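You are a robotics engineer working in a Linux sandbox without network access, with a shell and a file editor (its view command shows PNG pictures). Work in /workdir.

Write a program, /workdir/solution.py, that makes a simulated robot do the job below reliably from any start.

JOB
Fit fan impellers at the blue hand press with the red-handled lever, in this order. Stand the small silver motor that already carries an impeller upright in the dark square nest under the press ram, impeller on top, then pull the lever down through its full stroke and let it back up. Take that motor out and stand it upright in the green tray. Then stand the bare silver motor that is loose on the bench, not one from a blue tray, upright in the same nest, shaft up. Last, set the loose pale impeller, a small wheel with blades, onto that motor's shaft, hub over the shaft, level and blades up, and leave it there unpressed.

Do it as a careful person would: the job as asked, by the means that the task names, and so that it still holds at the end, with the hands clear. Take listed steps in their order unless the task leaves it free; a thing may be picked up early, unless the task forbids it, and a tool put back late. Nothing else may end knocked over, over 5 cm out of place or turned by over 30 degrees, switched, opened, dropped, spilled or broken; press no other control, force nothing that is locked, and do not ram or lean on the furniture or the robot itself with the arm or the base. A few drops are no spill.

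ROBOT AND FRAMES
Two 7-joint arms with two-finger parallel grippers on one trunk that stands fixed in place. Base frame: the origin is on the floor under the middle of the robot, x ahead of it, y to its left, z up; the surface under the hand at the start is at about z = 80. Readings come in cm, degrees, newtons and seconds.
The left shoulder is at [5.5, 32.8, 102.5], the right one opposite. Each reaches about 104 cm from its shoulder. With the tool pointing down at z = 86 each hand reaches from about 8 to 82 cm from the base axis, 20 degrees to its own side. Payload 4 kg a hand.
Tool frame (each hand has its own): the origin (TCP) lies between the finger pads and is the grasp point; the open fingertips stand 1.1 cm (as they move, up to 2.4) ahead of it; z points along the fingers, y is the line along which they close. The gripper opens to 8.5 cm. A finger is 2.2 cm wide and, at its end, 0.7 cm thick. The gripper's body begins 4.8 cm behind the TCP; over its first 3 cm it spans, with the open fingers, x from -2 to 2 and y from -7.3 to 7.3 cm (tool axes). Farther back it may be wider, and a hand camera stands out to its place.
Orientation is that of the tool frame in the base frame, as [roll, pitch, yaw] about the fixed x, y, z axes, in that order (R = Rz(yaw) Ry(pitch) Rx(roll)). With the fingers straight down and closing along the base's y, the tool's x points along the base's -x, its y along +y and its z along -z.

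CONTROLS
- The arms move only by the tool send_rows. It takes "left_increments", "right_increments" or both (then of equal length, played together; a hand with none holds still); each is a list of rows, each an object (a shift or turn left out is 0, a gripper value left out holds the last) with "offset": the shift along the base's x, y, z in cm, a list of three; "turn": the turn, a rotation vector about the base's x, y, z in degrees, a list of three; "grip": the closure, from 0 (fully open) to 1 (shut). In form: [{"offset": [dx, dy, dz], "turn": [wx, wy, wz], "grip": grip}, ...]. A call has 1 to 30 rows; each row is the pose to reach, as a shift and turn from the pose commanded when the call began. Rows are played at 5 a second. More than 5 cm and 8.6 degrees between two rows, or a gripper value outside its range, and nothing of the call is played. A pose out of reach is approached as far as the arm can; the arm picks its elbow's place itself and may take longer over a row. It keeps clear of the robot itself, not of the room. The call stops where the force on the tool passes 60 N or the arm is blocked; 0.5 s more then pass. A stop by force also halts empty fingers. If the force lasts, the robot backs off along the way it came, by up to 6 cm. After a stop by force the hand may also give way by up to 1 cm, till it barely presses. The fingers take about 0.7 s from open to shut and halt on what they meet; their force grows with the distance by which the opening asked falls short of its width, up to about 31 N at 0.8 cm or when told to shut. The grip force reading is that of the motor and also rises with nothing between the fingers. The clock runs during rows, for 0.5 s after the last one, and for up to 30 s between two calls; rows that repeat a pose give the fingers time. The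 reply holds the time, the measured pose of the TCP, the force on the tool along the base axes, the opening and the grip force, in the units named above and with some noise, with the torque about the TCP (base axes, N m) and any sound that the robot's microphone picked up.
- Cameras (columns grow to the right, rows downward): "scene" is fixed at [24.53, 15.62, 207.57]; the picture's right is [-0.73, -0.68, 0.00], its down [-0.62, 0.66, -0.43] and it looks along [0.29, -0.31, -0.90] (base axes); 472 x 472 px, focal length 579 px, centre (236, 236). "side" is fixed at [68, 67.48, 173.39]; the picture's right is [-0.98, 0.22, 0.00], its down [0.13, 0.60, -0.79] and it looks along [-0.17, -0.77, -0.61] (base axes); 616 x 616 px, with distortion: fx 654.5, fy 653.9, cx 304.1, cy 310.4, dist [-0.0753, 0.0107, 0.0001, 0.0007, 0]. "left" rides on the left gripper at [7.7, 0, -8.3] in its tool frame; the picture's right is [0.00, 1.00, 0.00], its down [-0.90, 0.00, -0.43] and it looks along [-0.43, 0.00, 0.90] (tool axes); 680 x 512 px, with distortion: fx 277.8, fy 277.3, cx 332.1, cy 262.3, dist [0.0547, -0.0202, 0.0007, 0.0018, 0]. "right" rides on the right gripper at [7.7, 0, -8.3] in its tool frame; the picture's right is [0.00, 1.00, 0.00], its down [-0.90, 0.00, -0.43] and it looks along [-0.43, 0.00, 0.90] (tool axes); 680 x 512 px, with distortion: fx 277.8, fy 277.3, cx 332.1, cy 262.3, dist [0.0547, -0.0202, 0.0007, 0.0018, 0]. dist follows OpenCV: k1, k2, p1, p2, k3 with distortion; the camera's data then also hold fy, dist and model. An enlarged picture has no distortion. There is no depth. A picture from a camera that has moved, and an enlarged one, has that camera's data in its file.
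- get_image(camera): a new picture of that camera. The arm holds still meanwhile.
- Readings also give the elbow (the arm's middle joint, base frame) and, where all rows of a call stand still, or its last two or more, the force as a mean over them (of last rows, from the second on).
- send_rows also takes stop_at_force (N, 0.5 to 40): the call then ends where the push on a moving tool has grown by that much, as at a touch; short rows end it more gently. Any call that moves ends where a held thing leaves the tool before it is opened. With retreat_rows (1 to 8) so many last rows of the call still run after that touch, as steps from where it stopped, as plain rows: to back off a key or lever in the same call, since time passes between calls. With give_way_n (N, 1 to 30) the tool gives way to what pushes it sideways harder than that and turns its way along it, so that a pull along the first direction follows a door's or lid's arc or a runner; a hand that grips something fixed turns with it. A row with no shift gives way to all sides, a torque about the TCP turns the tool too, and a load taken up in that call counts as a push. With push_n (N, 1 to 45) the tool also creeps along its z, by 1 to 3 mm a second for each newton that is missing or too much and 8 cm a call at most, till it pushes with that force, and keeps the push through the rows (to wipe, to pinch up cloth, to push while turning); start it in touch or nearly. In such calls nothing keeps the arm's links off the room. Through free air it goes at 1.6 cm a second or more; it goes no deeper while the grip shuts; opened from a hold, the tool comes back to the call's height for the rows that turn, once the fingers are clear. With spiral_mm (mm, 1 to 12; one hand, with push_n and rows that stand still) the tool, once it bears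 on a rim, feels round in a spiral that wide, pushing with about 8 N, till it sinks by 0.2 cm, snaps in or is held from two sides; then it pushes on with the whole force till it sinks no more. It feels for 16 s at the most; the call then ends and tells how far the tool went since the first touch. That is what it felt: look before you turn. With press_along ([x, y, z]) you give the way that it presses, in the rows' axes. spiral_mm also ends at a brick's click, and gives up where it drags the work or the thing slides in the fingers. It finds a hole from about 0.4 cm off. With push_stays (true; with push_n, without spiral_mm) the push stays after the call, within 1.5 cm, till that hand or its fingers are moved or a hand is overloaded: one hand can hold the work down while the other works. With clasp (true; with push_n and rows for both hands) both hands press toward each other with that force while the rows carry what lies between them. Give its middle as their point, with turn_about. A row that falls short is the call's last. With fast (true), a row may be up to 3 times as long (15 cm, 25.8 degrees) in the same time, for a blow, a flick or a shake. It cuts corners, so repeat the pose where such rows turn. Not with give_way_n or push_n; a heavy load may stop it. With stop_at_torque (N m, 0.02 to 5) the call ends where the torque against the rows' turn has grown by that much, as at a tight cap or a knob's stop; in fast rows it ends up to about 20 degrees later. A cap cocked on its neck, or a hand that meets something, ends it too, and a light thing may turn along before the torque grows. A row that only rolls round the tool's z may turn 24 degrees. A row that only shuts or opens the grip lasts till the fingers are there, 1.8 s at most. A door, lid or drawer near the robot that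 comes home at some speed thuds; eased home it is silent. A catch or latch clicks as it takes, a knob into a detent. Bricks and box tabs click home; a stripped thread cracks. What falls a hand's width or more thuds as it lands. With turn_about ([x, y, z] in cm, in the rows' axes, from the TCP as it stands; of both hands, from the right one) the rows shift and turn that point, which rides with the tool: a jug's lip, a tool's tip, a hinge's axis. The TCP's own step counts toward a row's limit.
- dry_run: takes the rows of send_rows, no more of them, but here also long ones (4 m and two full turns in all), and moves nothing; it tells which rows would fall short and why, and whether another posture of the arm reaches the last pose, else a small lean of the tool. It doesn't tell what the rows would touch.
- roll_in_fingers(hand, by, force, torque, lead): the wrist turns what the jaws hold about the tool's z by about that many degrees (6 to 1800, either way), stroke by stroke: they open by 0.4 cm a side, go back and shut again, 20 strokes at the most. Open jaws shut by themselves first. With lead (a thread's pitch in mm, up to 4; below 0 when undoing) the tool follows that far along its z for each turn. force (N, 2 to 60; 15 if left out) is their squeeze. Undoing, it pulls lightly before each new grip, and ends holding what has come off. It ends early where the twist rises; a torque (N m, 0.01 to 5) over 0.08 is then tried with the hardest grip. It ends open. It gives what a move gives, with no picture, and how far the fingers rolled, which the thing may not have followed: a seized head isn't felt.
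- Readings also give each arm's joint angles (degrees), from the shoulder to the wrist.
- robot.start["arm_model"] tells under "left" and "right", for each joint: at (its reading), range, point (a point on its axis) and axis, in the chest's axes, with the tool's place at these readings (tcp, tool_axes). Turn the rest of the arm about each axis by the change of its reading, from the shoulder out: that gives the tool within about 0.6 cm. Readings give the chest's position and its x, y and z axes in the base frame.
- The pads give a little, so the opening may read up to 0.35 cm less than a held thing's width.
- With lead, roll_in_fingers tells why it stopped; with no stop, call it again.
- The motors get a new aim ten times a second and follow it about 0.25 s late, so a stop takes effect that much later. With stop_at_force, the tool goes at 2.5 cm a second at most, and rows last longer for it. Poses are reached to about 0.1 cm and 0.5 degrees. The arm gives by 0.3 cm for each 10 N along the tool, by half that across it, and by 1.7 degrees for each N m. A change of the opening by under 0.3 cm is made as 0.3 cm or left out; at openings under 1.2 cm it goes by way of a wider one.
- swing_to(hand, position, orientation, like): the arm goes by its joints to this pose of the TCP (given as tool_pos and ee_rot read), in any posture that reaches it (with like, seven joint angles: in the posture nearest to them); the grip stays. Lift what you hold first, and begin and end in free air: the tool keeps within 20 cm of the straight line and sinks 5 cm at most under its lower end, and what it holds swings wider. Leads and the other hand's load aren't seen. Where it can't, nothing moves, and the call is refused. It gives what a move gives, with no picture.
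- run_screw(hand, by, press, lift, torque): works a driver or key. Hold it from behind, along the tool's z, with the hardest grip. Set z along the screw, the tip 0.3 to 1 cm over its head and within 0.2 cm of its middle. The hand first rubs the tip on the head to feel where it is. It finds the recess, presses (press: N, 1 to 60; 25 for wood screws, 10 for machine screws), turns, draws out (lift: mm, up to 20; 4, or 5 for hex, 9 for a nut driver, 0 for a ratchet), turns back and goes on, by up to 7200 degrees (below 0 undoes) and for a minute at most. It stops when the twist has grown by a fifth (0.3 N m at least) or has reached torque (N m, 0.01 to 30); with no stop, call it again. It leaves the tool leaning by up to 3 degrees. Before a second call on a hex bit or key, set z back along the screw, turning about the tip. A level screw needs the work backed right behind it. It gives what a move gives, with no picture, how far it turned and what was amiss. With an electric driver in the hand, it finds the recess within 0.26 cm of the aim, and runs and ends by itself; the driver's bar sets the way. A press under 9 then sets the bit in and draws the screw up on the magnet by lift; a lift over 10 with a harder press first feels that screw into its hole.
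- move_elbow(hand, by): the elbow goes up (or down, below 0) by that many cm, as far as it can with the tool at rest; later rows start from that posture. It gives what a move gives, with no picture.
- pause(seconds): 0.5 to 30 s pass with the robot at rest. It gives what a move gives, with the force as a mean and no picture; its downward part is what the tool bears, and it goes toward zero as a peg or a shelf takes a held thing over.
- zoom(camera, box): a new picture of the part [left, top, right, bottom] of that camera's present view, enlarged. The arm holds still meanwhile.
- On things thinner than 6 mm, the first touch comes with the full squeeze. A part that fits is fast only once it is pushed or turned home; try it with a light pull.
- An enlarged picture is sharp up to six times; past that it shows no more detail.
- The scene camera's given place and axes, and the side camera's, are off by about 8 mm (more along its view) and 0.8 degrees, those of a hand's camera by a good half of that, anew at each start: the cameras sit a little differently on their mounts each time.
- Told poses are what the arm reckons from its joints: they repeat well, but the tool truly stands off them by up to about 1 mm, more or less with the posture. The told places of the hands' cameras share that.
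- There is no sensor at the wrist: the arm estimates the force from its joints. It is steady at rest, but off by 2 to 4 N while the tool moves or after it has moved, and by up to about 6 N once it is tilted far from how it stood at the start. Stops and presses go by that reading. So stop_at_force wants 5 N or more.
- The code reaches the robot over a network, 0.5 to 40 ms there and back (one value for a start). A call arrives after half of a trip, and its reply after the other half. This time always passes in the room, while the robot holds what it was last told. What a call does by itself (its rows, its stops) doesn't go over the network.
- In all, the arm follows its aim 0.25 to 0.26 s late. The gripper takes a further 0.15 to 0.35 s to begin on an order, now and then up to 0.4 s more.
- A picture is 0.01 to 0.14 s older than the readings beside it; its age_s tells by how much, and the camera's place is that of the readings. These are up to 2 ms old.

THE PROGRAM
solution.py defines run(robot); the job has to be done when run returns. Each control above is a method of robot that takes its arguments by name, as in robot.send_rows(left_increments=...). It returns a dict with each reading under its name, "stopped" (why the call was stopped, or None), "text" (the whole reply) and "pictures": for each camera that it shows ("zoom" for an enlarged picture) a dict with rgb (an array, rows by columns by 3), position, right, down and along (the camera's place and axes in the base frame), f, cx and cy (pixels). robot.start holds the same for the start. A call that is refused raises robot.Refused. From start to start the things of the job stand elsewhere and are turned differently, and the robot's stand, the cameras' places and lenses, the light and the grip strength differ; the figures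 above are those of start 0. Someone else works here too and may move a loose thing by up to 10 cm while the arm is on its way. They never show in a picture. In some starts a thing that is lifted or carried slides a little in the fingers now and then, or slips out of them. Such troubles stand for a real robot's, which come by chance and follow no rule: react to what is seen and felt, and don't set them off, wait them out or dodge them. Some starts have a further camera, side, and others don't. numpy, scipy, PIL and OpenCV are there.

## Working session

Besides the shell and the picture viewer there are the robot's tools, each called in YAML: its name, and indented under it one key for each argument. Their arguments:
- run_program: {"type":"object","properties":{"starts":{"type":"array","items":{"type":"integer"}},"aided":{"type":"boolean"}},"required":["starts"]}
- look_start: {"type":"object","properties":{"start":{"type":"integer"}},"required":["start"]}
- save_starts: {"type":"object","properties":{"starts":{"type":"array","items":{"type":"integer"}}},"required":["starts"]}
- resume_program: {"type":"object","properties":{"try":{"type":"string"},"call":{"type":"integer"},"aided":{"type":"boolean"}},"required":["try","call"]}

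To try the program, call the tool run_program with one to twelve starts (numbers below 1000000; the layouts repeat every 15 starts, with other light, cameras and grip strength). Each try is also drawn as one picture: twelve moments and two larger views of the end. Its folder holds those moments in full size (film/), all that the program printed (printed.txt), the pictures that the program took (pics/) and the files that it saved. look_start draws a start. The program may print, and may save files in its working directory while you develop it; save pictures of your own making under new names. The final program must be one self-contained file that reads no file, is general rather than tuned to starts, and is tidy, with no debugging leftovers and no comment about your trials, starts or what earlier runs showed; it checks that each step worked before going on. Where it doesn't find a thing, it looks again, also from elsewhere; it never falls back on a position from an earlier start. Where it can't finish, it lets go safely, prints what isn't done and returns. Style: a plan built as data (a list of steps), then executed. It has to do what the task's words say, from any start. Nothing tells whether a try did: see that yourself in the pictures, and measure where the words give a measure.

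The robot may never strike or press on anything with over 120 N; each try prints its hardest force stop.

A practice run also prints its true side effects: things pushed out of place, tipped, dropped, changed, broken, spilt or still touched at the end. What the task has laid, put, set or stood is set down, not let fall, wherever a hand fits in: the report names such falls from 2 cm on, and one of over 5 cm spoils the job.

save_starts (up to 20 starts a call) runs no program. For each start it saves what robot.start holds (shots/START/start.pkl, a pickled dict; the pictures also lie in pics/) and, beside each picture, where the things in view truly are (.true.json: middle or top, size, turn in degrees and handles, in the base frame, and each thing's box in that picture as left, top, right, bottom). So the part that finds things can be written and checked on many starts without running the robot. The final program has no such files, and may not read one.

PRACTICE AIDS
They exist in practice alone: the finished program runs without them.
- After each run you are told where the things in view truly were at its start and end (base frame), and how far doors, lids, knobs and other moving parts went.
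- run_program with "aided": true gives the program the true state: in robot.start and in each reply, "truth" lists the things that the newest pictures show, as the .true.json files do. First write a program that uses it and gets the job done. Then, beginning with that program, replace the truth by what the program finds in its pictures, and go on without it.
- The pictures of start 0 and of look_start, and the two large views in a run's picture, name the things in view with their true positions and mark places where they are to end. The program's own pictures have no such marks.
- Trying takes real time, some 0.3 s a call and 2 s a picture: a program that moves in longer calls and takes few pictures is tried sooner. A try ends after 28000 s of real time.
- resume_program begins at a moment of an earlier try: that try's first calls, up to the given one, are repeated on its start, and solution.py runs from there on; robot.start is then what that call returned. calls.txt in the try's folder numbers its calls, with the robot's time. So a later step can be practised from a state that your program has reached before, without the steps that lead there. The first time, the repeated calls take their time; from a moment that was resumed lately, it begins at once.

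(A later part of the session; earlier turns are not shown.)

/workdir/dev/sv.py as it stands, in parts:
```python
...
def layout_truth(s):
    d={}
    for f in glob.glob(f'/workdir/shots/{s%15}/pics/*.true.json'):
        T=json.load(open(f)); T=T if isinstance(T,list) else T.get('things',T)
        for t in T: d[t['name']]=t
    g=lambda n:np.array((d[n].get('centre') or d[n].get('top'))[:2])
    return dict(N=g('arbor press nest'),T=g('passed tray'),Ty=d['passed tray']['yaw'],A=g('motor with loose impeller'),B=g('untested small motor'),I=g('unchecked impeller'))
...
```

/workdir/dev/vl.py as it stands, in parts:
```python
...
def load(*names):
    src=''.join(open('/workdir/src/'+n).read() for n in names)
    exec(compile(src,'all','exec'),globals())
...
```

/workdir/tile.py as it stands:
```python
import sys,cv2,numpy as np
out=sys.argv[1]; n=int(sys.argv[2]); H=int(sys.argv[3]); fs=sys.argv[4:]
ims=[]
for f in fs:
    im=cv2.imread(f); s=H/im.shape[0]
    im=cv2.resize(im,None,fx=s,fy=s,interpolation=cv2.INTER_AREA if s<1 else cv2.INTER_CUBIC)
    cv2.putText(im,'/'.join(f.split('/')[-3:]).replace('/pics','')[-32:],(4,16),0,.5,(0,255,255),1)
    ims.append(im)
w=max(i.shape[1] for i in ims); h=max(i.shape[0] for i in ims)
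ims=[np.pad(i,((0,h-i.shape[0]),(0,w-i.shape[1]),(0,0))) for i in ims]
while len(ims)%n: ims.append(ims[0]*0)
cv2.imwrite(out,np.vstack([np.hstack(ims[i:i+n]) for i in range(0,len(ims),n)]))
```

```bash
cd /workdir && cat src/p3a_fit.py src/p3b_models.py src/p4_plan.py
```

```text
# ------------------------------------------------------------------------------ pictures and fits

class Picture:
    """A picture of the hand's camera, with the camera's mounting error taken out."""

    def __init__(self, data, mounting):
        self.told = Pose(np.array(data["position"], float),
                         Rotation.from_matrix(np.array([data["right"], data["down"], data["along"]]).T).as_matrix())
        self.camera = self.told.carry(mounting)
        self.focal = np.array([data["f"], data.get("fy", data["f"])])
        self.centre = np.array([data["cx"], data["cy"]]) - 0.5
        self.distortion = data.get("dist", [0] * 5)
        self.rgb = cv2.GaussianBlur(np.asarray(data["rgb"], np.float32), (0, 0), 0.8)

    def project(self, points):
        """Pixels of points; far outside the picture for points that are not well in front."""
        x, y, z = np.moveaxis(self.camera.local(points), -1, 0)
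        front = z > 0.45 * np.hypot(x, y)
        x, y = x / np.where(front, z, 1e9), y / np.where(front, z, 1e9)
        k1, k2, p1, p2, k3 = self.distortion
        r2 = x * x + y * y
        gain = 1 + r2 * (k1 + r2 * (k2 + r2 * k3)) + 2 * (p1 * y + p2 * x)
        pixels = np.stack([x * gain + p2 * r2, y * gain + p1 * r2], -1) * self.focal + self.centre
        return np.where(front[..., None], pixels, -1e4)

    def inside(self, pixels):
        return np.all((pixels > 3) & (pixels < np.array(self.rgb.shape[1::-1]) - 4), -1)

    @staticmethod
    def sample(image, pixels, **border):
        return cv2.remap(image, pixels.astype(np.float32), None, cv2.INTER_LINEAR, **border)

    def edges_across(self, pixels, normals, reach):
        """Offsets and strengths (0 to 1) of the edges that cross each normal within reach."""
        offsets = np.arange(-reach - 2, reach + 3)
        lines = pixels[:, None] + offsets[:, None] * normals[:, None]
        along = normals[:, None, ::-1] * [1, -1]
        profiles = sum(self.sample(self.rgb, lines + side * along, borderMode=cv2.BORDER_REPLICATE)
                       for side in (-2, 0, 2)) / 3
        slope = np.linalg.norm(profiles[:, 2:] - profiles[:, :-2], axis=-1)
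        before, at, after = slope[:, :-2], slope[:, 1:-1], slope[:, 2:]
        peak = (at > before) & (at >= after)
        shift = np.where(peak, 0.5 * (after - before) / np.maximum(2 * at - before - after, 1e-9), 0)
        contrast = at / (profiles[:, 2:-2].mean(-1) + 25)
        return offsets[2:-2] + shift, peak * contrast ** 2 / (contrast ** 2 + 0.07 ** 2)


class Model:
    """A thing as convex solids, each given by its corners, with sample points along their edges."""

    def __init__(self, solids, spacing):
        self.planes, samples = [], []
        for corners in solids:
            hull = spatial.ConvexHull(corners)
            self.planes.append(np.unique(hull.equations.round(6), axis=0))
            normals = hull.equations[:, :3]
            for face, corner in np.ndindex(hull.simplices.shape):
                other = hull.neighbors[face, corner]
                if other > face and normals[face] @ normals[other] < 0.9999:
                    first, last = corners[np.delete(hull.simplices[face], corner)]
                    count = round(np.linalg.norm(last - first) / spacing)
                    samples += [(first + t * (last - first), unit(last - first), normals[face], normals[other])
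                                for t in (np.arange(count) + 0.5) / max(count, 1)]
        self.points, self.tangents, *self.faces = np.swapaxes(samples, 0, 1)

    def hides(self, points, eye):
        """Which points lie behind the solids, all in the model's frame."""
        hidden = np.zeros(len(points), bool)
        for planes in self.planes:
            depth = points @ planes[:, :3].T + planes[:, 3] + 0.01
            rate = (eye - points) @ planes[:, :3].T + 1e-12
            enter = np.where(rate < 0, -depth / rate, 0).max(1)
            hidden |= enter < np.where(rate > 0, -depth / rate, 1).min(1)
        return hidden

    def visible(self, pose, picture, blockers):
        """Points and tangents of the outline and of the sharp edges that the picture can show."""
        eye = pose.local(picture.camera.at)
        first, second = (np.sum(normal * (eye - self.points), 1) > 0 for normal in self.faces)
        sharp = np.sum(self.faces[0] * self.faces[1], 1) < 0.78
        chosen = np.flatnonzero(((first != second) | first & sharp)
                                & picture.inside(picture.project(pose.place(self.points))))
        for model, at in [(self, pose), *blockers]:
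            chosen = chosen[~model.hides(at.local(pose.place(self.points[chosen])), at.local(picture.camera.at))]
        return pose.place(self.points[chosen]), self.tangents[chosen] @ pose.axes.T


def fit(model, pose, pictures, freedom, reach):
    """Move a model until its edges lie on those in the pictures; gives the pose and the share that do.

    freedom is how far the first pose may be off (three shifts, three turns; 0 holds one fixed),
    and reach how many cm away an edge is looked for at first.
    """
    freedom = np.array(freedom) * [1, 1, 1, *[np.radians(1)] * 3]
    pivot, total, share = model.points.mean(0), np.zeros(6), 0.0
    for near in (reach, reach / 2.5, reach / 6, 0):
        terms = []
        for picture in pictures:
            points, tangents = model.visible(pose, picture, picture.blockers)
            if len(points) < 8:
                continue
            pixels = picture.project(points)
            rates = np.stack([picture.project(points + 0.01 * way) - pixels for way in np.eye(3)], -1) / 0.01
            normals = unit(np.einsum("nij,nj->ni", rates, tangents)[:, ::-1] * [1, -1])
            pull = np.einsum("ni,nij->nj", normals, rates)
            spread = max(near * np.median(np.linalg.norm(pull, axis=1)) / 2, 1.5)
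            jacobian = np.hstack([pull, np.cross(points - pose.place(pivot), pull)]) * freedom
            terms.append((jacobian, spread, *picture.edges_across(pixels, normals, int(2.5 * spread) + 2)))
        if not terms:
            return pose, 0.0
        step = np.zeros(6)
        for narrowing in np.geomspace(1, 0.5, 7):
            matrix, vector, matched = np.eye(6), -total, []
            for jacobian, spread, offsets, strengths in terms:
                sigma = spread * narrowing
                votes = strengths * np.exp(-0.5 * ((offsets - (jacobian @ step)[:, None]) / sigma) ** 2)
                weights = 1 / (votes.sum(1) + 0.15) / sigma ** 2
                matrix += jacobian.T @ (jacobian * (weights * votes.sum(1))[:, None])
                vector += jacobian.T @ (weights * np.sum(votes * offsets, 1))
                matched.append(votes.max(1))
            step = np.linalg.solve(matrix, vector)
        total, share = total + step, np.concatenate(matched).mean()
        rotation, middle = turn(np.degrees(step * freedom)[3:]), pose.place(pivot)
        pose = Pose(middle + (step * freedom)[:3] + rotation @ (pose.at - middle), rotation @ pose.axes)
    return pose, share


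def block(x, y, z):
    return grid(x, y, z)


def turned(profile, sides):
    """Corners of a round solid, from its (radius, height) pairs."""
    return np.vstack([ring(radius, height, sides) for radius, height in profile])


def walls(outer, inner, heights):
    (x, y), (i, j) = outer, inner
    return [solid for side in (-1, 1) for solid in (block([-x, x], [side * j, side * y], heights),
                                                    block([side * i, side * x], [-y, y], heights))]


def pad_model(opening):
    """Both finger pads in the tool's frame: a light plate and its dark rubber, rounded at the tip."""
    tip, arc = pad_tip(opening), np.radians([0, 30, 60, 90])
    half = np.vstack([[1.1, tip - 3.74], np.column_stack([0.6 + 0.5 * np.cos(arc), tip - 0.5 + 0.5 * np.sin(arc)])])
    outline = np.vstack([half, half * [-1, 1]])
    return Model([np.array([[x, side * (opening / 2 + y), z] for x, z in outline for y in layer])
                  for side in (-1, 1) for layer in ((0, 0.147), (0.147, 0.655))], 0.1)


def gripper_model(opening):
    """The gripper in the tool's frame, roughly: it only serves to tell what the camera cannot see."""
    tip, inner = pad_tip(opening), opening / 2
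    solids = [block([-3.9, 3.9], [-2.2, 2.2], [-12, -6.2])]
    for side in ([1, 1, 1], [1, -1, 1]):
        solids += [block([-1.15, 1.15], [inner - 0.03, inner + 0.7], [tip - 3.8, tip + 0.03]) * side,
                   np.vstack([block([-0.9, 0.9], [inner + 0.6, inner + 1.3], [tip - 0.6]),
                              block([-1.5, 1.5], [inner + 0.1, inner + 2.8], [tip - 4.2])]) * side,
                   np.vstack([block([-2.0, 2.0], [inner + 0.1, inner + 3.2], [tip - 4.1]),
                              block([-2.0, 2.0], [0.6, 8.5], [-8.5])]) * side]
    return Model(solids, 5.0)


WHEEL_MODEL = Model([turned([(2.55, 0), (2.59, 0.04), (2.59, 0.11), (2.55, 0.15)], 24),
                     turned([(0.49, 0.15), (0.49, 1.46), (0.4, WHEEL_HEIGHT)], 12)]
                    + [block([0.735, 0.858], [0.648, 2.355], [0.15, 1.35]) @ turn(blade * BLADE_PITCH * UP)
                       for blade in range(11)], 0.2)
MOTOR_MODEL = Model([turned([(1.32, 0), (1.4, 0.08), (1.4, 0.22), (1.35, 0.27)], 20),
                     turned([(1.38, 0.27), (1.38, 3.685), (1.265, MOTOR_BODY)], 20),
                     turned([(0.475, MOTOR_BODY), (0.475, 4.05), (0.425, 4.1)], 12),
                     turned([(0.123, 4.1), (0.123, SHAFT_TIP)], 10)], 0.1)
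PRESS_MODEL = Model([np.vstack([block([-5.6, 14.35], [-7.5, 7.5], [-NEST_HEIGHT, -0.8]),
                                block([-6.1, 14.85], [-8, 8], [-3.3, -1.3])]),
                     *walls((2.65, 2.65), (2.13, 2.13), [-0.8, 0.5]), block([-2.6, 2.6], [-2.6, 2.6], [-0.8, 0]),
                     *[turned([(0.57, -0.8), (0.57, -0.5)], 10) + bolt for bolt in grid([-4.6, 13], [-6.5, 6.5], [0])],
                     np.vstack([block([6.87, 14], [-3.2, 3.2], [-0.8]), block([5.5, 12], [-3.2, 3.2], [16.5])]),
                     block([-1.2, 1.2], [-1.2, 1.2], [11.3, 16.5]), block([-3.2, 12], [-3.7, 3.7], [16.5, 24.8])], 0.4)
TRAY_MODEL = Model([*walls(TRAY_HALF, TRAY_HALF - 0.4, [0, 2.6]), block([-12, 12], [-8.5, 8.5], [0, 0.3]),
                    *walls(TRAY_HALF + 0.4, TRAY_HALF - 0.4, [2.6, 2.9])], 0.6)


# ------------------------------------------------------------------------------- finding the way

CELL = 0.25
MAP_CORNER, MAP_SHAPE = np.array([-10.0, -80.0]), (480, 720)
MARGINS = (1.5, 1.0, 0.6, 0.25)


def hand_cloud(tilt, opening, held=None, grip=None, sag=0.0):
    """Points on the hand and on what it holds, from the TCP: ahead, to the left, up."""
    tip, inner, knuckle = pad_tip(opening), opening / 2, 4.6 + 0.32 * opening
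    points = [grid([-1.1, 1.1], [inner, inner + 0.75], spaced(tip - 3.75, tip, 1.0))]
    sides = [-1, 1] if tilt < STEEP else [-1]
    for z in spaced(tip - 3.2, -7.8, 1.0):
        outer = np.interp(-z, [3.2 - tip, 4.8], [inner + 1.4, knuckle])
        across = spaced(0 if z < -4.8 else inner, outer, 1.2)
        points.append(grid(np.multiply(sides, 1.95 if z < -3 else 1.35), across, [z]))
    for z in np.r_[spaced(-7.8, -20, 1.3), -23, -27, -31, -35]:
        body = ring(3.8 if z > -12.5 else 4.7, z, 16)
        points.append(body if tilt < STEEP else body[body[:, 0] < 0.01])
    points.append(grid([-5.4], [0, 1.3, 2.6], spaced(-12.2, -8.5, 1.3)))
    points += [grid([6.4, 9.8], [0, 1.5], [-11.4, -8.2]), grid([7.6], [0, 4.5], [-15, -12.6])]
    points = np.vstack(points)
    points = np.unique(np.vstack([points, points * [1, -1, 1]]).round(3), axis=0) @ tool_axes(0, tilt).T
    if held:
        body = [ring(radius, z, 12) for radius, bottom, top in held.bulk for z in (bottom - sag, top)]
        points = np.vstack([points, np.vstack(body) + [grip.back, 0, -grip.up]])
    return points


class Room:
    """Maps of how high things stand on the bench and how low they hang over it."""

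    def __init__(self, scene, without=None):
        self.level = scene.level
        self.floor = np.full(MAP_SHAPE, -np.inf, np.float32)
        self.ceiling = np.full(MAP_SHAPE, np.inf, np.float32)
        self.grown = {}
        solids = [scene.press.place(rectangle(*box)) for box in PRESS_STANDING]
        solids += [scene.press.place(rectangle(-NEST_OUTER, NEST_OUTER, -NEST_OUTER, NEST_OUTER, NEST_RIM))]
        solids += [scene.tray.place(wall) for wall in tray_walls(TRAY_HEIGHT)]
        for kind, pose in scene.parts.items():
            if kind is not without:
                solids += [pose.place(np.vstack([ring(radius, z, 16) for z in (bottom, top)]))
                           for radius, bottom, top in kind.bulk]
        for solid in sorted(solids, key=lambda points: points[:, 2].max()):
            self.draw(self.floor, solid, solid[:, 2].max())
        for box in reversed(PRESS_HANGING):
            solid = scene.press.place(rectangle(*box))
            self.draw(self.ceiling, solid, solid[0, 2])
        self.floor[scene.clutter] = self.level + 40

    @staticmethod
    def draw(chart, points, height):
        cells = np.round(16 * (points[:, :2] - MAP_CORNER) / CELL).astype(np.int32)
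        cv2.fillConvexPoly(chart, cv2.convexHull(cells[:, ::-1].copy()), float(height), shift=4)

    def limits(self, poses, cloud, margin):
        """Lowest and highest TCP height at each pose that keeps this far beside everything."""
        if margin not in self.grown:
            disc = cv2.getStructuringElement(cv2.MORPH_ELLIPSE, (2 * round(margin / CELL) + 1,) * 2)
            self.grown[margin] = cv2.dilate(self.floor, disc), cv2.erode(self.ceiling, disc)
        floor, ceiling = self.grown[margin]
        yaw = np.radians(poses[..., 3:]).astype(np.float32)
        ahead, left, up = cloud.T.astype(np.float32)
        cells = ((poses[..., :2] - MAP_CORNER) / CELL + 0.5).astype(np.float32)
        row = cells[..., :1] + (np.cos(yaw) * ahead - np.sin(yaw) * left) / CELL
        column = cells[..., 1:] + (np.sin(yaw) * ahead + np.cos(yaw) * left) / CELL
        cell = (np.clip(row, 0, MAP_SHAPE[0] - 1).astype(np.int32) * MAP_SHAPE[1]
                + np.clip(column, 0, MAP_SHAPE[1] - 1).astype(np.int32))
        return (floor.ravel()[cell] - up).max(-1), (ceiling.ravel()[cell] - up).min(-1)

    def clearance(self, poses, cloud, rise):
        """The widest margin with which the hand can stand at each pose and rise from it; 0 if none."""
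        best = np.zeros(len(poses))
        for margin in reversed(MARGINS):
            low, high = self.limits(poses, cloud, margin)
            best[(low + min(margin, 0.35) <= poses[:, 2]) & (poses[:, 2] + rise + 0.5 <= high)] = margin
        return best


def route(arm, room, start, goal, cloud, tilt, lowest):
    """A curve of poses (x, y, z, yaw) from over the start to over the goal, short and low.

    Carrying low keeps a slip from becoming a fall. Curves with two free control points are
    compared; each gets the least height that clears what is under the hand.
    """
    def curves(controls, count):
        t = np.linspace(0, 1, count)[:, None]
        return (start + t * (goal - start) + 3 * t * (1 - t) ** 2 * controls[:, :1]
                + 3 * t ** 2 * (1 - t) * controls[:, 1:])

    def lifted(paths, margin):
        low, high = room.limits(paths, cloud, margin)
        low = ndimage.maximum_filter1d(np.maximum(low + 1.0, lowest), 2, axis=1)
        steps = np.linalg.norm(np.diff(paths, axis=1) * [1, 1, 0, 0.2], axis=-1)
        along = np.cumsum(np.pad(steps, ((0, 0), (1, 0))), axis=1)
        paths[..., 2] = (low[:, None] - np.abs(along[:, None] - along[..., None])).max(-1)
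        slack = arm.slack(paths[..., :3], paths[..., 3], tilt)
        cost = np.sum(steps * (1 + 0.7 * (paths[:, 1:, 2] - lowest) + np.maximum(2 - slack[:, 1:], 0)), axis=1)
        allowed = np.minimum(slack[:, [0, -1]].min(axis=1, keepdims=True) - 0.5, 0)
        blocked = (paths[..., 2] > np.minimum(high - 0.5, lowest + 20)) | (slack < allowed)
        return np.where(blocked.any(axis=1) | (goal[2] > high[:, -1]), np.inf, cost)

    random = np.random.default_rng(0)
    for margin in MARGINS:
        controls = random.normal(size=(300, 2, 4)) * [20, 20, 0, 40] * np.linspace(0, 1, 300)[:, None, None]
        costs = lifted(curves(controls, 24), margin)
        nearby = controls[costs.argmin()] + random.normal(size=(100, 2, 4)) * [3, 3, 0, 8]
        controls, costs = np.vstack([controls, nearby]), np.r_[costs, lifted(curves(nearby, 24), margin)]
        paths = curves(controls[np.argsort(costs)[:12]], 100)
        costs = lifted(paths, margin)
        if np.isfinite(costs.min()):
            return paths[costs.argmin()]
    return None
```

```bash
cd /workdir && cat src/p5_job.py; cat dev/aided_scene.py dev/aided_run.py mk_aided.sh dev/vl.py dev/sv.py
```

```text
# ---------------------------------------------------------------------------------------- the job

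HOVER, CARRY_GAP, TRAVEL_HEIGHT, LEVER_TILT = 6.8, 1.7, 10.0, 87
HOME = np.array([47.0, -7.0, 102.0, -45.0])  # free air in front of the machines, where the wrist changes its bend
LOOKOUTS, LOOKOUT_TILT = np.array([[40.0, -14.0, 109.0, -15.0], [39.0, 14.0, 109.0, 0.0]]), 22


class NoWay(Trouble):
    """The part cannot be taken where it stands in a way that suits its place."""


class Nest:
    """A place for a part: the spots (x, y, z, approach) it offers and whether a part sits in it."""
    standoff, grips = 0.0, slice(1)

    def spots(self, scene):
        return grid(*scene.press.at[:, None], scene.press.yaw + spaced(-35, 35, 5))

    def holds(self, scene, pose):
        offset = pose.at - scene.press.at
        return np.hypot(*offset[:2]) < 0.45 and abs(offset[2]) < 0.3 and pose.lean < 5

    def renew(self, scene, spot):
        return spot


class Tray:
    standoff, grips = 0.0, slice(None)

    def spots(self, scene):
        reach = TRAY_HALF - TRAY_WALL - 3.2
        feet = scene.tray.place(grid(spaced(-reach[0], reach[0], 1.4), spaced(-reach[1], reach[1], 1.6), [TRAY_FLOOR]))
        return np.vstack([grid(*foot[:, None], spaced(-130, 40, 7.5)) for foot in feet])

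    def holds(self, scene, pose):
        inside = (pose.at - scene.tray.at) @ scene.tray.axes
        return np.all(np.abs(inside[:2]) < TRAY_HALF - TRAY_WALL - 1.2) and inside[2] < 1.0 and pose.lean < 6

    def renew(self, scene, spot):
        before = scene.tray
        scene.measure_tray()
        return spot if np.linalg.norm(scene.tray.at - before.at) < 0.6 else None


class Shaft:
    standoff, grips = 5.5, slice(1)

    def spots(self, scene):
        return grid(*scene.parts[BARE].place([0, 0, SHAFT_TIP])[:, None], scene.press.yaw + spaced(-8, 8, 4))

    def holds(self, scene, pose):
        offset = pose.at - scene.parts[BARE].place([0, 0, SHAFT_TIP])
        return np.hypot(*offset[:2]) < 0.3 and abs(offset[2]) < 0.4 and pose.lean < 6

    def renew(self, scene, spot):
        scene.measure_shaft()
        return np.r_[self.spots(scene)[0, :3], spot[3]]


class OpenBench:
    """Free bench near a hemmed-in part, from where it can be taken with level fingers."""
    standoff, grips = 0.0, slice(None)

    def __init__(self, kind):
        self.kind = kind

    def roomy(self, scene, feet):
        room = Room(scene, without=self.kind)
        around = np.vstack([ring(radius, 0, 24) for radius in (2, 4, 6)])
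        return room.limits(np.column_stack([feet, np.zeros(len(feet))]), around, 1.0)[0] < scene.level

    def spots(self, scene):
        feet = grid(*(scene.parts[self.kind].at[:2, None] + spaced(-18, 18, 2)), [scene.level])
        on_bench = np.vstack([scene.press.place(rectangle(*PLATE)), *map(scene.tray.place, tray_walls(0))])
        feet = feet[spatial.Delaunay(on_bench[:, :2]).find_simplex(feet[:, :2]) >= 0]
        feet = feet[self.roomy(scene, feet) & (feet[:, 0] < scene.press.at[0] - 8)]
        return np.vstack([np.empty((0, 4))] + [grid(*foot[:, None], spaced(-180, 120, 20)) for foot in feet])

    def holds(self, scene, pose):
        return self.roomy(scene, pose.at[None])[0] and pose.lean < 5

    def renew(self, scene, spot):
        return spot


class Job:
    def __init__(self, robot):
        self.robot = robot
        self.arm = Arm(robot, "left")
        self.scene = Scene(robot, self.arm)

    # Moving about

    @property
    def here(self):
        return np.r_[self.arm.position, self.arm.yaw]

    def follow(self, path, tilts, step):
        """Go along planned poses at an even pace, with a short rest at the corners of the ends."""
        lengths = np.linalg.norm(np.diff(path, axis=0) * [1, 1, 1, 0.45], axis=1)
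        along = np.r_[0, np.cumsum(lengths)]
        table = np.column_stack([path, np.linspace(*tilts, len(path))])
        marks = np.r_[0, spaced(0, along[-1], step), along[-1]]
        rows = np.column_stack([np.interp(marks, along, column) for column in table.T])
        self.arm.follow([(row[:3], tool_axes(*row[3:])) for row in rows], 1.05 * step)

    def cross(self, goal, tilt):
        """Take the empty hand to a pose (x, y, z, yaw), over the low things and round the tall ones."""
        tilts = (self.arm.tilt, tilt)
        if np.abs(self.here - goal).max() > 0.3 or abs(tilts[0] - tilt) > 1:
            cloud = np.vstack([hand_cloud(each, self.arm.opening) for each in tilts])
            path = route(self.arm, Room(self.scene), self.here, goal, cloud, tilt, self.scene.level + TRAVEL_HEIGHT)
            if path is None:
                raise Trouble("no free way for the hand")
            self.follow(np.vstack([self.here, path, goal]), tilts, 3.5)
        self.arm.raise_elbow()

    def travel(self, goal, tilt, opening):
        """Go to a pose, by way of home if the wrist has to bend the other way for it."""
        angles = self.arm.reading("joint angles")
        if (angles[5] > 0) != (tilt < STEEP) or abs(angles[4]) > 135:
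            self.cross(HOME, 0 if self.arm.tilt < STEEP else 70)
            self.arm.swing(self.arm.posture(HOME, tilt))
        self.cross(goal, tilt)
        if abs(self.arm.opening - opening) > 0.3:
            self.arm.set_opening(opening)

    def get_ready(self):
        """Turn the right arm aside and bring the left one into its working posture."""
        other = Arm(self.robot, "right")
        angles = other.reading("joint angles")
        wanted = -70 * np.sign(other.model_axes[0, 2])
        first = np.clip(angles[0] + wanted, *(other.limits[0] + [6, -6])) - angles[0]
        angles[0] += first
        angles[2] += (wanted - first) * np.sign(other.model_axes[0, 2] * other.model_axes[2, 2])
        other.swing(angles)
        self.arm.reply = other.reply
        self.arm.swing(self.arm.posture(LOOKOUTS[1], LOOKOUT_TILT))
        self.scene.pic('survey'); self.follow(np.array([self.here, LOOKOUTS[0]]), (LOOKOUT_TILT,) * 2, 4); self.scene.pic('survey')

    # Taking and setting down

    def rate(self, room, grip, poses, rise):
        """A cost for each hand pose: low with room round the fingers and the arm far from its limits."""
        slack = np.minimum(*(self.arm.slack(poses[:, :3] + up * UP, poses[:, 3], grip.tilt) for up in (0, rise)))
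        clearance = room.clearance(poses, hand_cloud(grip.tilt, grip.opening), rise)
        cost = 15 / np.maximum(clearance, 0.01) + 2.5 * np.maximum(5 - slack, 0)
        return np.where((clearance > 0) & (slack > 0), cost, np.inf)

    def carrying_way(self, kind, grip, start, spot, place):
        goal = grip.tool(spot) - place.standoff * np.r_[heading(spot[3]), 0] + [0, 0, 0.8, 0]
        cloud = hand_cloud(grip.tilt, grip.width, kind, grip, sag=CARRY_GAP - 1)
        path = route(self.arm, Room(self.scene, without=kind), start, goal, cloud, grip.tilt,
                     self.scene.level + grip.up + CARRY_GAP)
        if path is not None and path[-1, 2] < goal[2]:
            path[:, 2] = np.maximum(path[:, 2], goal[2] - np.linalg.norm(path[:, :2] - goal[:2], axis=1))
        return path

    def choose(self, kind, place):
        """The grip, the direction to take the part from, and the spot to set it on."""
        room = Room(self.scene, without=kind)
        foot, press = self.scene.parts[kind].at, self.scene.press
        under_ram = np.linalg.norm((foot - press.at)[:2]) < 4
        takes = grid(*foot[:, None], press.yaw + spaced(-45, 45, 5) if under_ram else spaced(-180, 120, 5))
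        spots = place.spots(self.scene)
        for grip in kind.grips[place.grips] if len(spots) else ():
            gap = (takes[:, None] - spots) * [0.3, 0.3, 0, 0.12]
            costs = (self.rate(room, grip, grip.tool(takes), HOVER)[:, None] + np.linalg.norm(gap, axis=-1)
                     + self.rate(room, grip, grip.tool(spots), 1.0 if place.standoff else HOVER))
            for _ in range(5):
                take, spot = np.unravel_index(costs.argmin(), costs.shape)
                if not np.isfinite(costs[take, spot]):
                    break
                if self.carrying_way(kind, grip, grip.tool(takes[take]), spots[spot], place) is not None:
                    return grip, takes[take, 3], spots[spot]
                costs[np.ix_(np.abs(takes[:, 3] - takes[take, 3]) < 20, np.abs(spots[:, 3] - spots[spot, 3]) < 20)] = np.inf
        raise NoWay(f"no free way to take the {kind.name} and set it down")

    def take(self, kind, place):
        """Hover over the part until what is seen there agrees with the plan, then grip it."""
        for _ in range(5):
            grip, yaw, spot = self.choose(kind, place)
            planned = self.scene.parts[kind].at
            self.travel(grip.tool(np.r_[planned + HOVER * UP, yaw]), grip.tilt, grip.opening)
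            if self.scene.check_around(kind) and np.linalg.norm(self.scene.parts[kind].at - planned) < 0.5:
                break
            if kind not in self.scene.parts:
                raise Trouble(f"the {kind.name} is not where it was")
        else:
            raise Trouble(f"the {kind.name} does not stay put")
        position, axes = grip.tool(np.r_[self.scene.parts[kind].at, yaw])[:3], tool_axes(yaw, grip.tilt)
        self.arm.follow([(position + (HOVER - 1) * UP, axes)], 1.0)
        if self.arm.send([(position + height * UP, axes) for height in spaced(HOVER - 1.4, 0, 0.45)], stop_at_force=9):
            raise Trouble("the fingers met something on their way down")
        self.arm.set_opening(0)
        if abs(self.arm.opening - grip.width + 0.15) > 0.45:
            raise Trouble(f"the fingers did not close on the {kind.name}")
        return grip, spot

    def in_hand(self, kind, grip):
        """The pose of the held part, as the hand's camera shows it."""
        if abs(self.arm.opening - grip.width + 0.15) > 0.6:
            raise Trouble(f"the {kind.name} has left the fingers")
        return self.scene.measure_held(kind, grip)

    def set_down(self, kind, grip, spot):
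        """Level the held part, bring its foot over the spot and lower it until it bears."""
        for _ in range(4):
            held = self.in_hand(kind, grip)
            lean = np.cross(held.axes[:, 2], UP) * np.degrees(1)
            axes = turn(lean) @ self.arm.axes if 1.5 < held.lean < 6 else self.arm.axes
            arm = axes @ self.arm.axes.T @ (self.arm.position - held.at)
            height = max(held.at[2] - spot[2], 0)
            low = 0.35 + kind.bulk[0][0] * np.sin(np.radians(held.lean))
            if np.hypot(*(held.at - spot[:3])[:2]) < 0.03 and height < low + 0.2:
                break
            self.arm.follow([(spot[:3] + arm + height * UP, axes), (spot[:3] + arm + low * UP, axes)], 0.8)
        if not self.arm.lower_to_touch(low + 0.8):
            raise Trouble(f"the {kind.name} met nothing to stand on")
        self.arm.set_opening(grip.opening)

    def put(self, kind, place):
        """Move a part to a place, and look that it sits there."""
        self.scene.require(kind)
        if not place.holds(self.scene, self.scene.parts[kind]):
            grip, spot = self.take(kind, place)
            path = self.carrying_way(kind, grip, self.here, spot, place)
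            if path is None:
                raise Trouble("no free way to carry the part")
            self.follow(np.vstack([self.here, path]), (grip.tilt, grip.tilt), 1.8)
            spot = place.renew(self.scene, spot)
            if spot is None:
                raise Trouble("the place has been moved")
            self.set_down(kind, grip, spot)
            self.scene.parts[kind] = standing(spot[:3])
            if place.standoff:
                self.arm.shift(2.0 * UP, 0.5)
                self.arm.shift(-7 * heading(spot[3]))
            else:
                self.arm.shift(HOVER * UP, 1.0)
        self.scene.check_around(kind)
        if kind not in self.scene.parts or not place.holds(self.scene, self.scene.parts[kind]):
            raise Trouble(f"the {kind.name} does not sit right")

    def move(self, kind, place):
        try:
            self.put(kind, place)
        except NoWay:
            self.put(kind, OpenBench(kind))
            self.put(kind, place)

    # The lever

    def lever_pose(self, angle, aim):
        """The hand as a fork round the handle, pointing along aim, with the lever pulled by that angle."""
        elevation = np.radians(LEVER_REST + angle)
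        handle = self.scene.press.axes @ [np.cos(elevation), 0, np.sin(elevation)]
        closing = unit(np.cross(aim, handle))
        position = self.scene.press.place(LEVER_PIVOT) + LEVER_GRIP * handle - 0.5 * aim
        return position, np.column_stack([np.cross(closing, aim), closing, aim])

    def lever_angle(self, aim):
        x, _, z = (self.arm.position + 0.5 * aim - self.scene.press.at) @ self.scene.press.axes - LEVER_PIVOT
        return np.degrees(np.arctan2(z, x)) % 360 - LEVER_REST

    def pull_lever(self):
        """Pull the lever to its stop with the fingers loosely round the handle, and guide it back."""
        def slack(yaw):
            aim = pointing(yaw, LEVER_TILT)
            positions = [self.lever_pose(angle, aim)[0] for angle in (0, 35, 70, 106)]
            return self.arm.slack(np.array(positions + [positions[0] - 21 * aim]), yaw, LEVER_TILT).min()

        yaw = max(self.scene.press.yaw + spaced(-30, -60, 5), key=slack)
        aim = pointing(yaw, LEVER_TILT)
        position, axes = self.lever_pose(0, aim)
        self.travel(np.r_[position - 21 * aim, yaw], LEVER_TILT, 6.5)
        self.arm.follow([(position - 7 * aim, axes)], 2.5)
        if self.arm.send([(position - gap * aim, axes) for gap in spaced(6.5, 0, 0.5)], stop_at_force=10):
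            raise Trouble("the fingers met something beside the handle")
        self.arm.set_opening(3.4)

        def sweep(first, last):
            poses = [self.lever_pose(angle, aim) for angle in spaced(first, last, 3 if last < 90 else 0.75)[1:]]
            return self.arm.send(poses, origin=self.lever_pose(first, aim))

        angle, reached, at_stop = 0, 0, False
        for goal in [87, *range(99, 120, 3)]:
            if sweep(angle, goal):
                angle = self.lever_angle(aim)
                break
            gained, angle, reached = self.lever_angle(aim) - reached, goal, self.lever_angle(aim)
            force = np.linalg.norm(self.arm.reading("force"))
            self.lever_log = (goal, round(reached, 1), round(force))
            at_stop = reached > LEVER_STROKE - 1.5 and gained < 1.2 or reached > LEVER_STROKE + 2.5
            if at_stop or force > 48:
                break
        sweep(angle, 80)
        sweep(80, 0)
        self.arm.set_opening(6.5)
        self.arm.follow([(position - 7 * aim, axes), (position - 21 * aim, tool_axes(yaw, LEVER_TILT))], 2.5)
        if reached < LEVER_STROKE - 1.5:
            raise Trouble("the lever did not go through its stroke")
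        self.scene.parts[PRESSED] = self.scene.parts.pop(FITTED)

    def stand_clear(self):
        self.arm.shift(-6 * heading(self.arm.yaw) + 3 * UP)


class Scene:
    """truth stand-in"""
    NAMES={'motor with loose impeller':(FITTED,PRESSED),'untested small motor':(BARE,),'unchecked impeller':(WHEEL,)}
    def __init__(s,robot,arm):
        s.robot,s.arm=robot,arm; s.level=80.; s.parts={}; s.clutter=np.zeros(MAP_SHAPE,bool); s.log=[]
        s.take(robot.start['truth'])
        N=s.press.at
        for (x0,x1,y0,y1) in [(-5,20,-41,-25),(-2,20,-62,-41)]:
            a=((N[:2]+[x0,y0]-MAP_CORNER)/CELL).astype(int); b=((N[:2]+[x1,y1]-MAP_CORNER)/CELL).astype(int)
            s.clutter[a[0]:b[0],max(a[1],0):b[1]]=True
    def take(s,truth,tag=''):
        seen=[]
        for t in truth:
            n=t['name']
            if n=='arbor press nest': s.press=standing(t['top'],t['yaw']+90)
            if n=='arbor press lever': s.lever=t['now']
            if n=='passed tray' and 'centre' in t:
                p=standing(t['centre'][:2]+[80],t['yaw'])
                if hasattr(s,'tray') and np.linalg.norm(p.at-s.tray.at)>.3: print('   TRAY MOVED',s.tray.at,p.at,tag)
                s.tray=p
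            if n in s.NAMES:
                k=s.NAMES[n][-1] if s.NAMES[n][-1] in s.parts else s.NAMES[n][0]
                h=.78 if k is WHEEL else 2.65
                p=standing(np.array(t['centre'])-h*UP)
                if t['tilt']>0:
                    R=turn(t['tilt']*np.cross(UP,heading(s.arm.yaw))); p=Pose(np.array(t['centre'])-h*R[:,2],R)
                if k in s.parts and np.linalg.norm(p.at-s.parts[k].at)>.3 and tag!='held': print('   MOVED',k.name,s.parts[k].at.round(1),p.at.round(1),t['tilt'],tag)
                s.parts[k]=p; seen.append(k)
        return seen
    def pic(s,tag,at=None,r=4.5):
        o=s.robot.get_image(camera='left') if at is None else None
        if o is None:
            c=s.arm.position+s.arm.axes@[7.7,0,-8.3]; d=s.arm.axes.T@(at-c); z=d@[-.43,0,.9]
            u,v=332+278*d[1]/z,262+278*(d@[-.9,0,-.43])/z; h=r*278/z; w=h*680/512
            o=s.robot.zoom(camera='left',box=[float(np.clip(u-w,0,680)),float(np.clip(v-h,0,512)),float(np.clip(u+w,0,680)),float(np.clip(v+h,0,512))])
        import json
        p=list(o['pictures'].values())[0]
        s.log.append(dict(tag=tag,truth=o['truth'],cx=p['cx'],position=list(p['position']),tcp=list(s.arm.position),axes=s.arm.axes.tolist(),opening=s.arm.opening))
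        json.dump(s.log,open('log.json','w'))
        return s.take(o['truth'],tag)
    def require(s,k): pass
    def check_around(s,k):
        s.pic('wide'); s.pic('hover',s.parts[k].place([0,0,k.bulk[-1][2]-1.2])); s.take(s.robot.get_image(camera='scene')['truth'],'scene'); return True
    def measure_tray(s): s.pic('held')
    def measure_shaft(s): s.pic('held',s.parts[BARE].place([0,0,4]),3)
    def measure_held(s,k,g):
        at=s.arm.position+g.back*heading(s.arm.yaw)-g.up*UP
        s.pic('held',at+(k.bulk[-1][2]-1.2)*UP); p=s.parts[k]
        d=(p.at-at)@turn(s.arm.yaw*UP)
        if np.abs(d).max()>.2 or p.lean>1: print('   SLID',k.name,d.round(2),p.lean)
        if k is not WHEEL and np.abs(d).max()<.12: return Pose(at,p.axes)
        return p
    def lever_truth(s):
        s.take(s.robot.get_image(camera='scene')['truth']); return s.lever

def run(robot):
    job=Job(robot)
    _call=job.arm.send
    def send(*a,**k):
        r=_call(*a,**k); t=job.arm.reply['text']
        if 'heard' in t or 'out of reach' in t: print('   >>',job.arm.reply['time'],[l[:80] for l in t.split('\n') if 'heard' in l or 'out of reach' in l])
        q=job.arm.reading('joint angles'); qs.append(q)
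        return r
    qs=[]; job.arm.send=send
    try:
        job.scene.robot.zoom(camera='left',box=[150,250,530,512])
        job.get_ready(); robot.get_image(camera='scene')
        for name,f in [('A',lambda:job.move(FITTED,Nest())),('lever',job.pull_lever),('tray',lambda:job.move(PRESSED,Tray())),('B',lambda:job.move(BARE,Nest())),('I',lambda:job.move(WHEEL,Shaft())),('clear',job.stand_clear)]:
            f(); print(name,'ok',job.lever_log if name=='lever' else '',job.arm.reply['time'],round(job.arm.yaw),np.min(qs,0).round().astype(int).tolist(),np.max(qs,0).round().astype(int).tolist()); qs.clear(); qs.append(job.arm.reading('joint angles'))
    except Trouble as e:
        print('TROUBLE',e,job.arm.reply['time'],job.here.round(1),job.arm.reading('joint angles')); job.scene.pic('after'); job.scene.take(robot.get_image(camera='scene')['truth'],'scene')
cat src/p0_head.py src/p1_arm.py src/p2_parts.py src/p4_plan.py dev/aided_scene.py src/p5_job.py dev/aided_run.py > solution.py
"""dev loader"""
import json,glob,os,sys,time
G={}
def load(*names):
    src=''.join(open('/workdir/src/'+n).read() for n in names)
    exec(compile(src,'all','exec'),globals())
load('p0_head.py','p1_arm.py','p2_parts.py','p3a_fit.py',*[n for n in ['p3b_models.py'] if os.path.exists('/workdir/src/'+n)])
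np.set_printoptions(precision=3,suppress=True,linewidth=170)
NOM=Pose(np.zeros(3),np.eye(3))
def rawpic(f):
    p=json.load(open(f.replace('.png','.json'))); p['rgb']=cv2.imread(f)[...,::-1].copy(); return p
def PIC(f,m=None):
    p=Picture(rawpic(f),m or NOM); p.blockers=[]; p.file=f; p.raw=cv2.imread(f); return p
def runlog(run):
    L=json.load(open(f'/workdir/runs/{run}/log.json'))
    fs=[f for f in sorted(glob.glob(f'/workdir/runs/{run}/pics/*.png')) if ('left' in f or 'zoom' in f) and not os.path.basename(f).startswith(('000','001'))]
    for l,f in zip(L,fs):
        l['file']=f; l['T']={t['name']:t for t in l['truth']}; l['tool']=Pose(np.array(l['tcp']),np.array(l['axes']))
        assert abs(json.load(open(f.replace('.png','.json')))['cx']-l['cx'])<.01
    return L
def overlay(pic,items,scale=1,crop=None):
    im=cv2.resize(pic.raw,None,fx=scale,fy=scale,interpolation=cv2.INTER_CUBIC); allp=[]
    for (m,pose),c in zip(items,[(0,0,255),(255,0,255),(0,255,255),(255,255,0)]*5):
        pts,_=m.visible(pose,pic,pic.blockers); px=(pic.project(pts)+.5)*scale-.5; allp.append(px)
        for u,v in px: cv2.circle(im,(int(round(u*16)),int(round(v*16))),14,c,-1,cv2.LINE_AA,4)
    if crop:
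        px=np.vstack(allp); a=np.maximum(px.min(0)-crop,0).astype(int); b=(px.max(0)+crop).astype(int); im=im[a[1]:b[1],a[0]:b[0]]
    return im
def sheet(ims,n,H,out='/workdir/v/t.png',labels=None):
    ims=[cv2.resize(i,None,fx=H/i.shape[0],fy=H/i.shape[0],interpolation=cv2.INTER_AREA if H<i.shape[0] else cv2.INTER_CUBIC) for i in ims]
    if labels:
        for i,l in zip(ims,labels): cv2.putText(i,str(l),(4,16),0,.5,(0,255,255),1)
    w=max(i.shape[1] for i in ims); h=max(i.shape[0] for i in ims)
    ims=[np.pad(i,((0,h-i.shape[0]),(0,w-i.shape[1]),(0,0))) for i in ims]
    while len(ims)%n: ims.append(ims[0]*0)
    cv2.imwrite(out,np.vstack([np.hstack(ims[i:i+n]) for i in range(0,len(ims),n)]))
RUNS=['017_start1','017_start14','017_start2','018_start0','018_start12','018_start13','018_start29','018_start3','018_start8','018_start9']
from vl import *
SRUNS=sorted(os.path.basename(d) for d in glob.glob('/workdir/runs/019_*')+glob.glob('/workdir/runs/020_*'))
def layout_truth(s):
    d={}
    for f in glob.glob(f'/workdir/shots/{s%15}/pics/*.true.json'):
        T=json.load(open(f)); T=T if isinstance(T,list) else T.get('things',T)
        for t in T: d[t['name']]=t
    g=lambda n:np.array((d[n].get('centre') or d[n].get('top'))[:2])
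    return dict(N=g('arbor press nest'),T=g('passed tray'),Ty=d['passed tray']['yaw'],A=g('motor with loose impeller'),B=g('untested small motor'),I=g('unchecked impeller'))
def survey(run):
    L=json.load(open(f'/workdir/runs/{run}/log.json')); tools=[Pose(np.array(l['tcp']),np.array(l['axes'])) for l in L]
    W=sorted(glob.glob(f'/workdir/runs/{run}/pics/*_left.png')); Z=sorted(glob.glob(f'/workdir/runs/{run}/pics/*_zoom.png'))
    m=pad_model(8.52); res=[]
    for z,tool in zip(Z,tools):
        p=PIC(z); pose,s=max((fit(m,Pose(tool.place(d),tool.axes),[p],[.6]*6,.7) for d in grid([-.5,0,.5],[-.4,.4],[-.4,.4])),key=lambda r:r[1])
        res.append((pose.relative(p.told),s))
    mount=res[1][0]; pics=[]
    for f,tool in zip(W,tools):
        p=PIC(f); p.camera=tool.carry(mount); p.blockers=[(gripper_model(8.52),tool)]; pics.append(p)
    return pics,res
```

```bash
cd /workdir && ls runs | tail -40; ls runs/019_start30/pics; python tile.py v/t.png 2 512 runs/019_start30/pics/*_left.png
```

```text
002_start0
003_start0
004_start0
005_start0
006_start0
007_start0
008_start0
009_start0
010_start0
011_start0
012_start0
013_start1
014_start1
015_start1
016_start0
017_start1
017_start14
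017_start2
018_start0
018_start12
018_start13
018_start29
018_start3
018_start8
018_start9
019_start30
019_start31
019_start32
019_start33
019_start34
019_start35
019_start36
019_start37
019_start38
019_start39
019_start40
019_start41
020_start42
020_start43
020_start44
000_left.json
000_left.png
000_right.json
000_right.png
000_scene.json
000_scene.png
000_side.json
000_side.png
001_zoom.json
001_zoom.png
010_left.json
010_left.png
011_zoom.json
011_zoom.png
013_left.json
013_left.png
016_left.json
016_left.png
```

View /workdir/v/t.png

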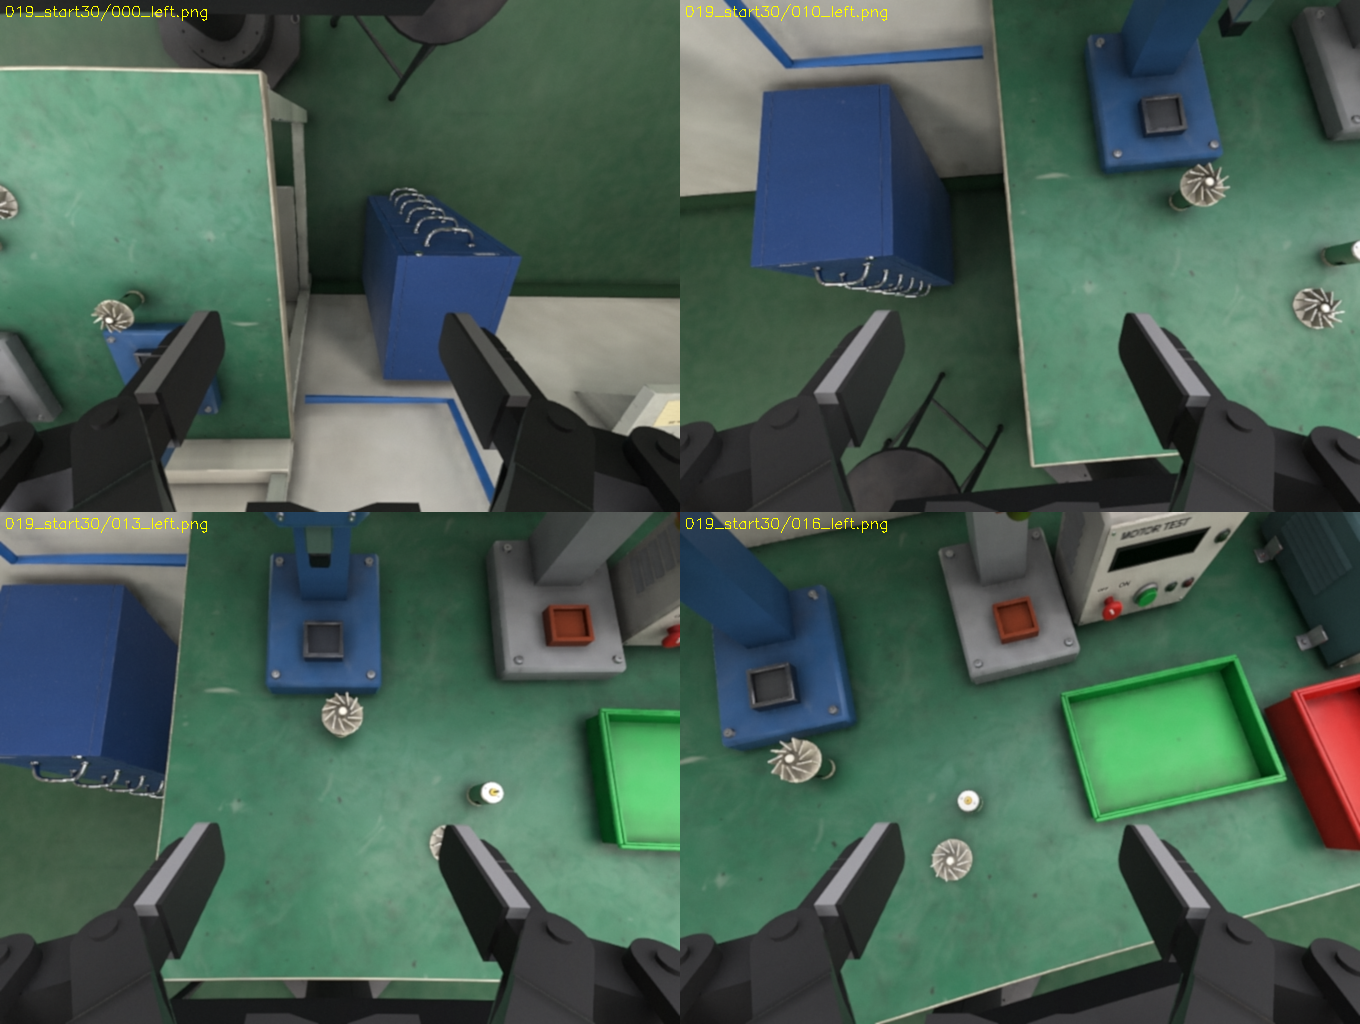

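```bash
cd /workdir && cat > dev/y1.py <<'E'
from sv import *
for s in range(15):
    d={}
    for f in glob.glob(f'/workdir/shots/{s}/pics/*.true.json'):
        T=json.load(open(f)); T=T if isinstance(T,list) else T.get('things',T)
        for t in T: d[t['name']]=t
    if s==0:
        for n,t in d.items(): print(n,{k:v for k,v in t.items() if k not in('name','box')})
    print(s,{k:np.round(v).tolist() for k,v in layout_truth(s).items()})
E
cd dev && python y1.py; cd ..; python tile.py v/t.png 3 470 shots/{0,3,5,7,10,13}/pics/000_scene.png
```

```text
motor with loose impeller {'centre': [56.9, 0.5, 82.6], 'size': [2.8, 2.8, 5.3], 'yaw': 3.0, 'tilt': 0, 'foot_top_z': [80.0, 85.3]}
arbor press nest {'top': [68.0, 3.0, 83.8], 'size': [4.2, 4.2], 'yaw': -90.0}
arbor press lever {'centre': [74.5, -3.0, 116.3], 'handles': [[76.3, -3.0, 122.1]], 'moves': 'turns', 'axis': [0.0, -1.0, 0.0], 'pivot': [71.0, -3.0, 104.9], 'now': -0.0, 'shut_open': [0.0, 100.0]}
passed tray {'centre': [49.2, -45.5, 81.5], 'size': [24.0, 17.0, 3.0], 'yaw': -92.0, 'tilt': 0, 'foot_top_z': [80.0, 83.0]}
untested small motor {'centre': [47.2, -18.0, 82.6], 'size': [2.8, 2.8, 5.3], 'yaw': 145.0, 'tilt': 0, 'foot_top_z': [80.0, 85.3]}
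unchecked impeller {'centre': [40.6, -13.8, 80.8], 'size': [5.2, 5.2, 1.6], 'yaw': 82.0, 'tilt': 0, 'foot_top_z': [80.0, 81.5]}
motor tester ram {'centre': [70.0, -30.0, 103.9], 'moves': 'slides', 'axis': [0.0, 0.0, -1.0], 'now': 0.0, 'shut_open': [0.0, 8.5]}
motor tester power switch {'centre': [67.5, -42.7, 84.8], 'handles': [[67.1, -42.7, 84.8]], 'moves': 'turns', 'axis': [1.0, 0.0, 0.0], 'pivot': [69.0, -42.7, 84.8], 'now': 0.0, 'shut_open': [0.0, 70.0]}
arbor press ram {'centre': [68.0, 3.0, 106.5], 'moves': 'slides', 'axis': [0.0, 0.0, -1.0], 'now': -0.0, 'shut_open': [0.0, 6.0]}
motor tester start button {'centre': [68.1, -48.0, 84.5], 'handles': [[67.7, -48.0, 84.5]], 'moves': 'slides', 'axis': [1.0, 0.0, 0.0], 'now': -0.0, 'shut_open': [0.0, 0.4]}
0 {'N': [68.0, 3.0], 'T': [49.0, -46.0], 'Ty': -92.0, 'A': [57.0, 0.0], 'B': [47.0, -18.0], 'I': [41.0, -14.0]}
1 {'N': [68.0, 8.0], 'T': [38.0, -22.0], 'Ty': 90.0, 'A': [66.0, 19.0], 'B': [52.0, 6.0], 'I': [40.0, -4.0]}
2 {'N': [68.0, 3.0], 'T': [50.0, -42.0], 'Ty': -102.0, 'A': [57.0, 10.0], 'B': [64.0, -7.0], 'I': [50.0, -22.0]}
3 {'N': [68.0, 8.0], 'T': [40.0, -25.0], 'Ty': -136.0, 'A': [52.0, 9.0], 'B': [45.0, 20.0], 'I': [45.0, -3.0]}
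4 {'N': [68.0, 8.0], 'T': [35.0, -25.0], 'Ty': 153.0, 'A': [59.0, 27.0], 'B': [43.0, -8.0], 'I': [50.0, -1.0]}
5 {'N': [73.0, 13.0], 'T': [37.0, -6.0], 'Ty': 83.0, 'A': [60.0, 20.0], 'B': [41.0, 12.0], 'I': [55.0, -0.0]}
6 {'N': [68.0, 8.0], 'T': [43.0, -40.0], 'Ty': -118.0, 'A': [55.0, 13.0], 'B': [46.0, -2.0], 'I': [45.0, -15.0]}
7 {'N': [73.0, 13.0], 'T': [44.0, -15.0], 'Ty': 135.0, 'A': [59.0, 14.0], 'B': [66.0, -2.0], 'I': [46.0, 5.0]}
8 {'N': [78.0, 8.0], 'T': [46.0, -23.0], 'Ty': 111.0, 'A': [57.0, 25.0], 'B': [66.0, -7.0], 'I': [50.0, -2.0]}
9 {'N': [73.0, 23.0], 'T': [58.0, -26.0], 'Ty': -22.0, 'A': [66.0, 40.0], 'B': [59.0, 12.0], 'I': [49.0, 14.0]}
10 {'N': [68.0, 8.0], 'T': [50.0, -44.0], 'Ty': -164.0, 'A': [53.0, 8.0], 'B': [34.0, -13.0], 'I': [51.0, -14.0]}
11 {'N': [68.0, 8.0], 'T': [40.0, -22.0], 'Ty': 87.0, 'A': [55.0, 23.0], 'B': [54.0, 16.0], 'I': [41.0, -1.0]}
12 {'N': [68.0, 13.0], 'T': [41.0, -24.0], 'Ty': -95.0, 'A': [49.0, 26.0], 'B': [51.0, 33.0], 'I': [41.0, -6.0]}
13 {'N': [78.0, 18.0], 'T': [46.0, -20.0], 'Ty': -168.0, 'A': [70.0, 18.0], 'B': [63.0, 7.0], 'I': [55.0, 1.0]}
14 {'N': [83.0, 13.0], 'T': [58.0, -26.0], 'Ty': 14.0, 'A': [67.0, 21.0], 'B': [55.0, 22.0], 'I': [55.0, -9.0]}
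```

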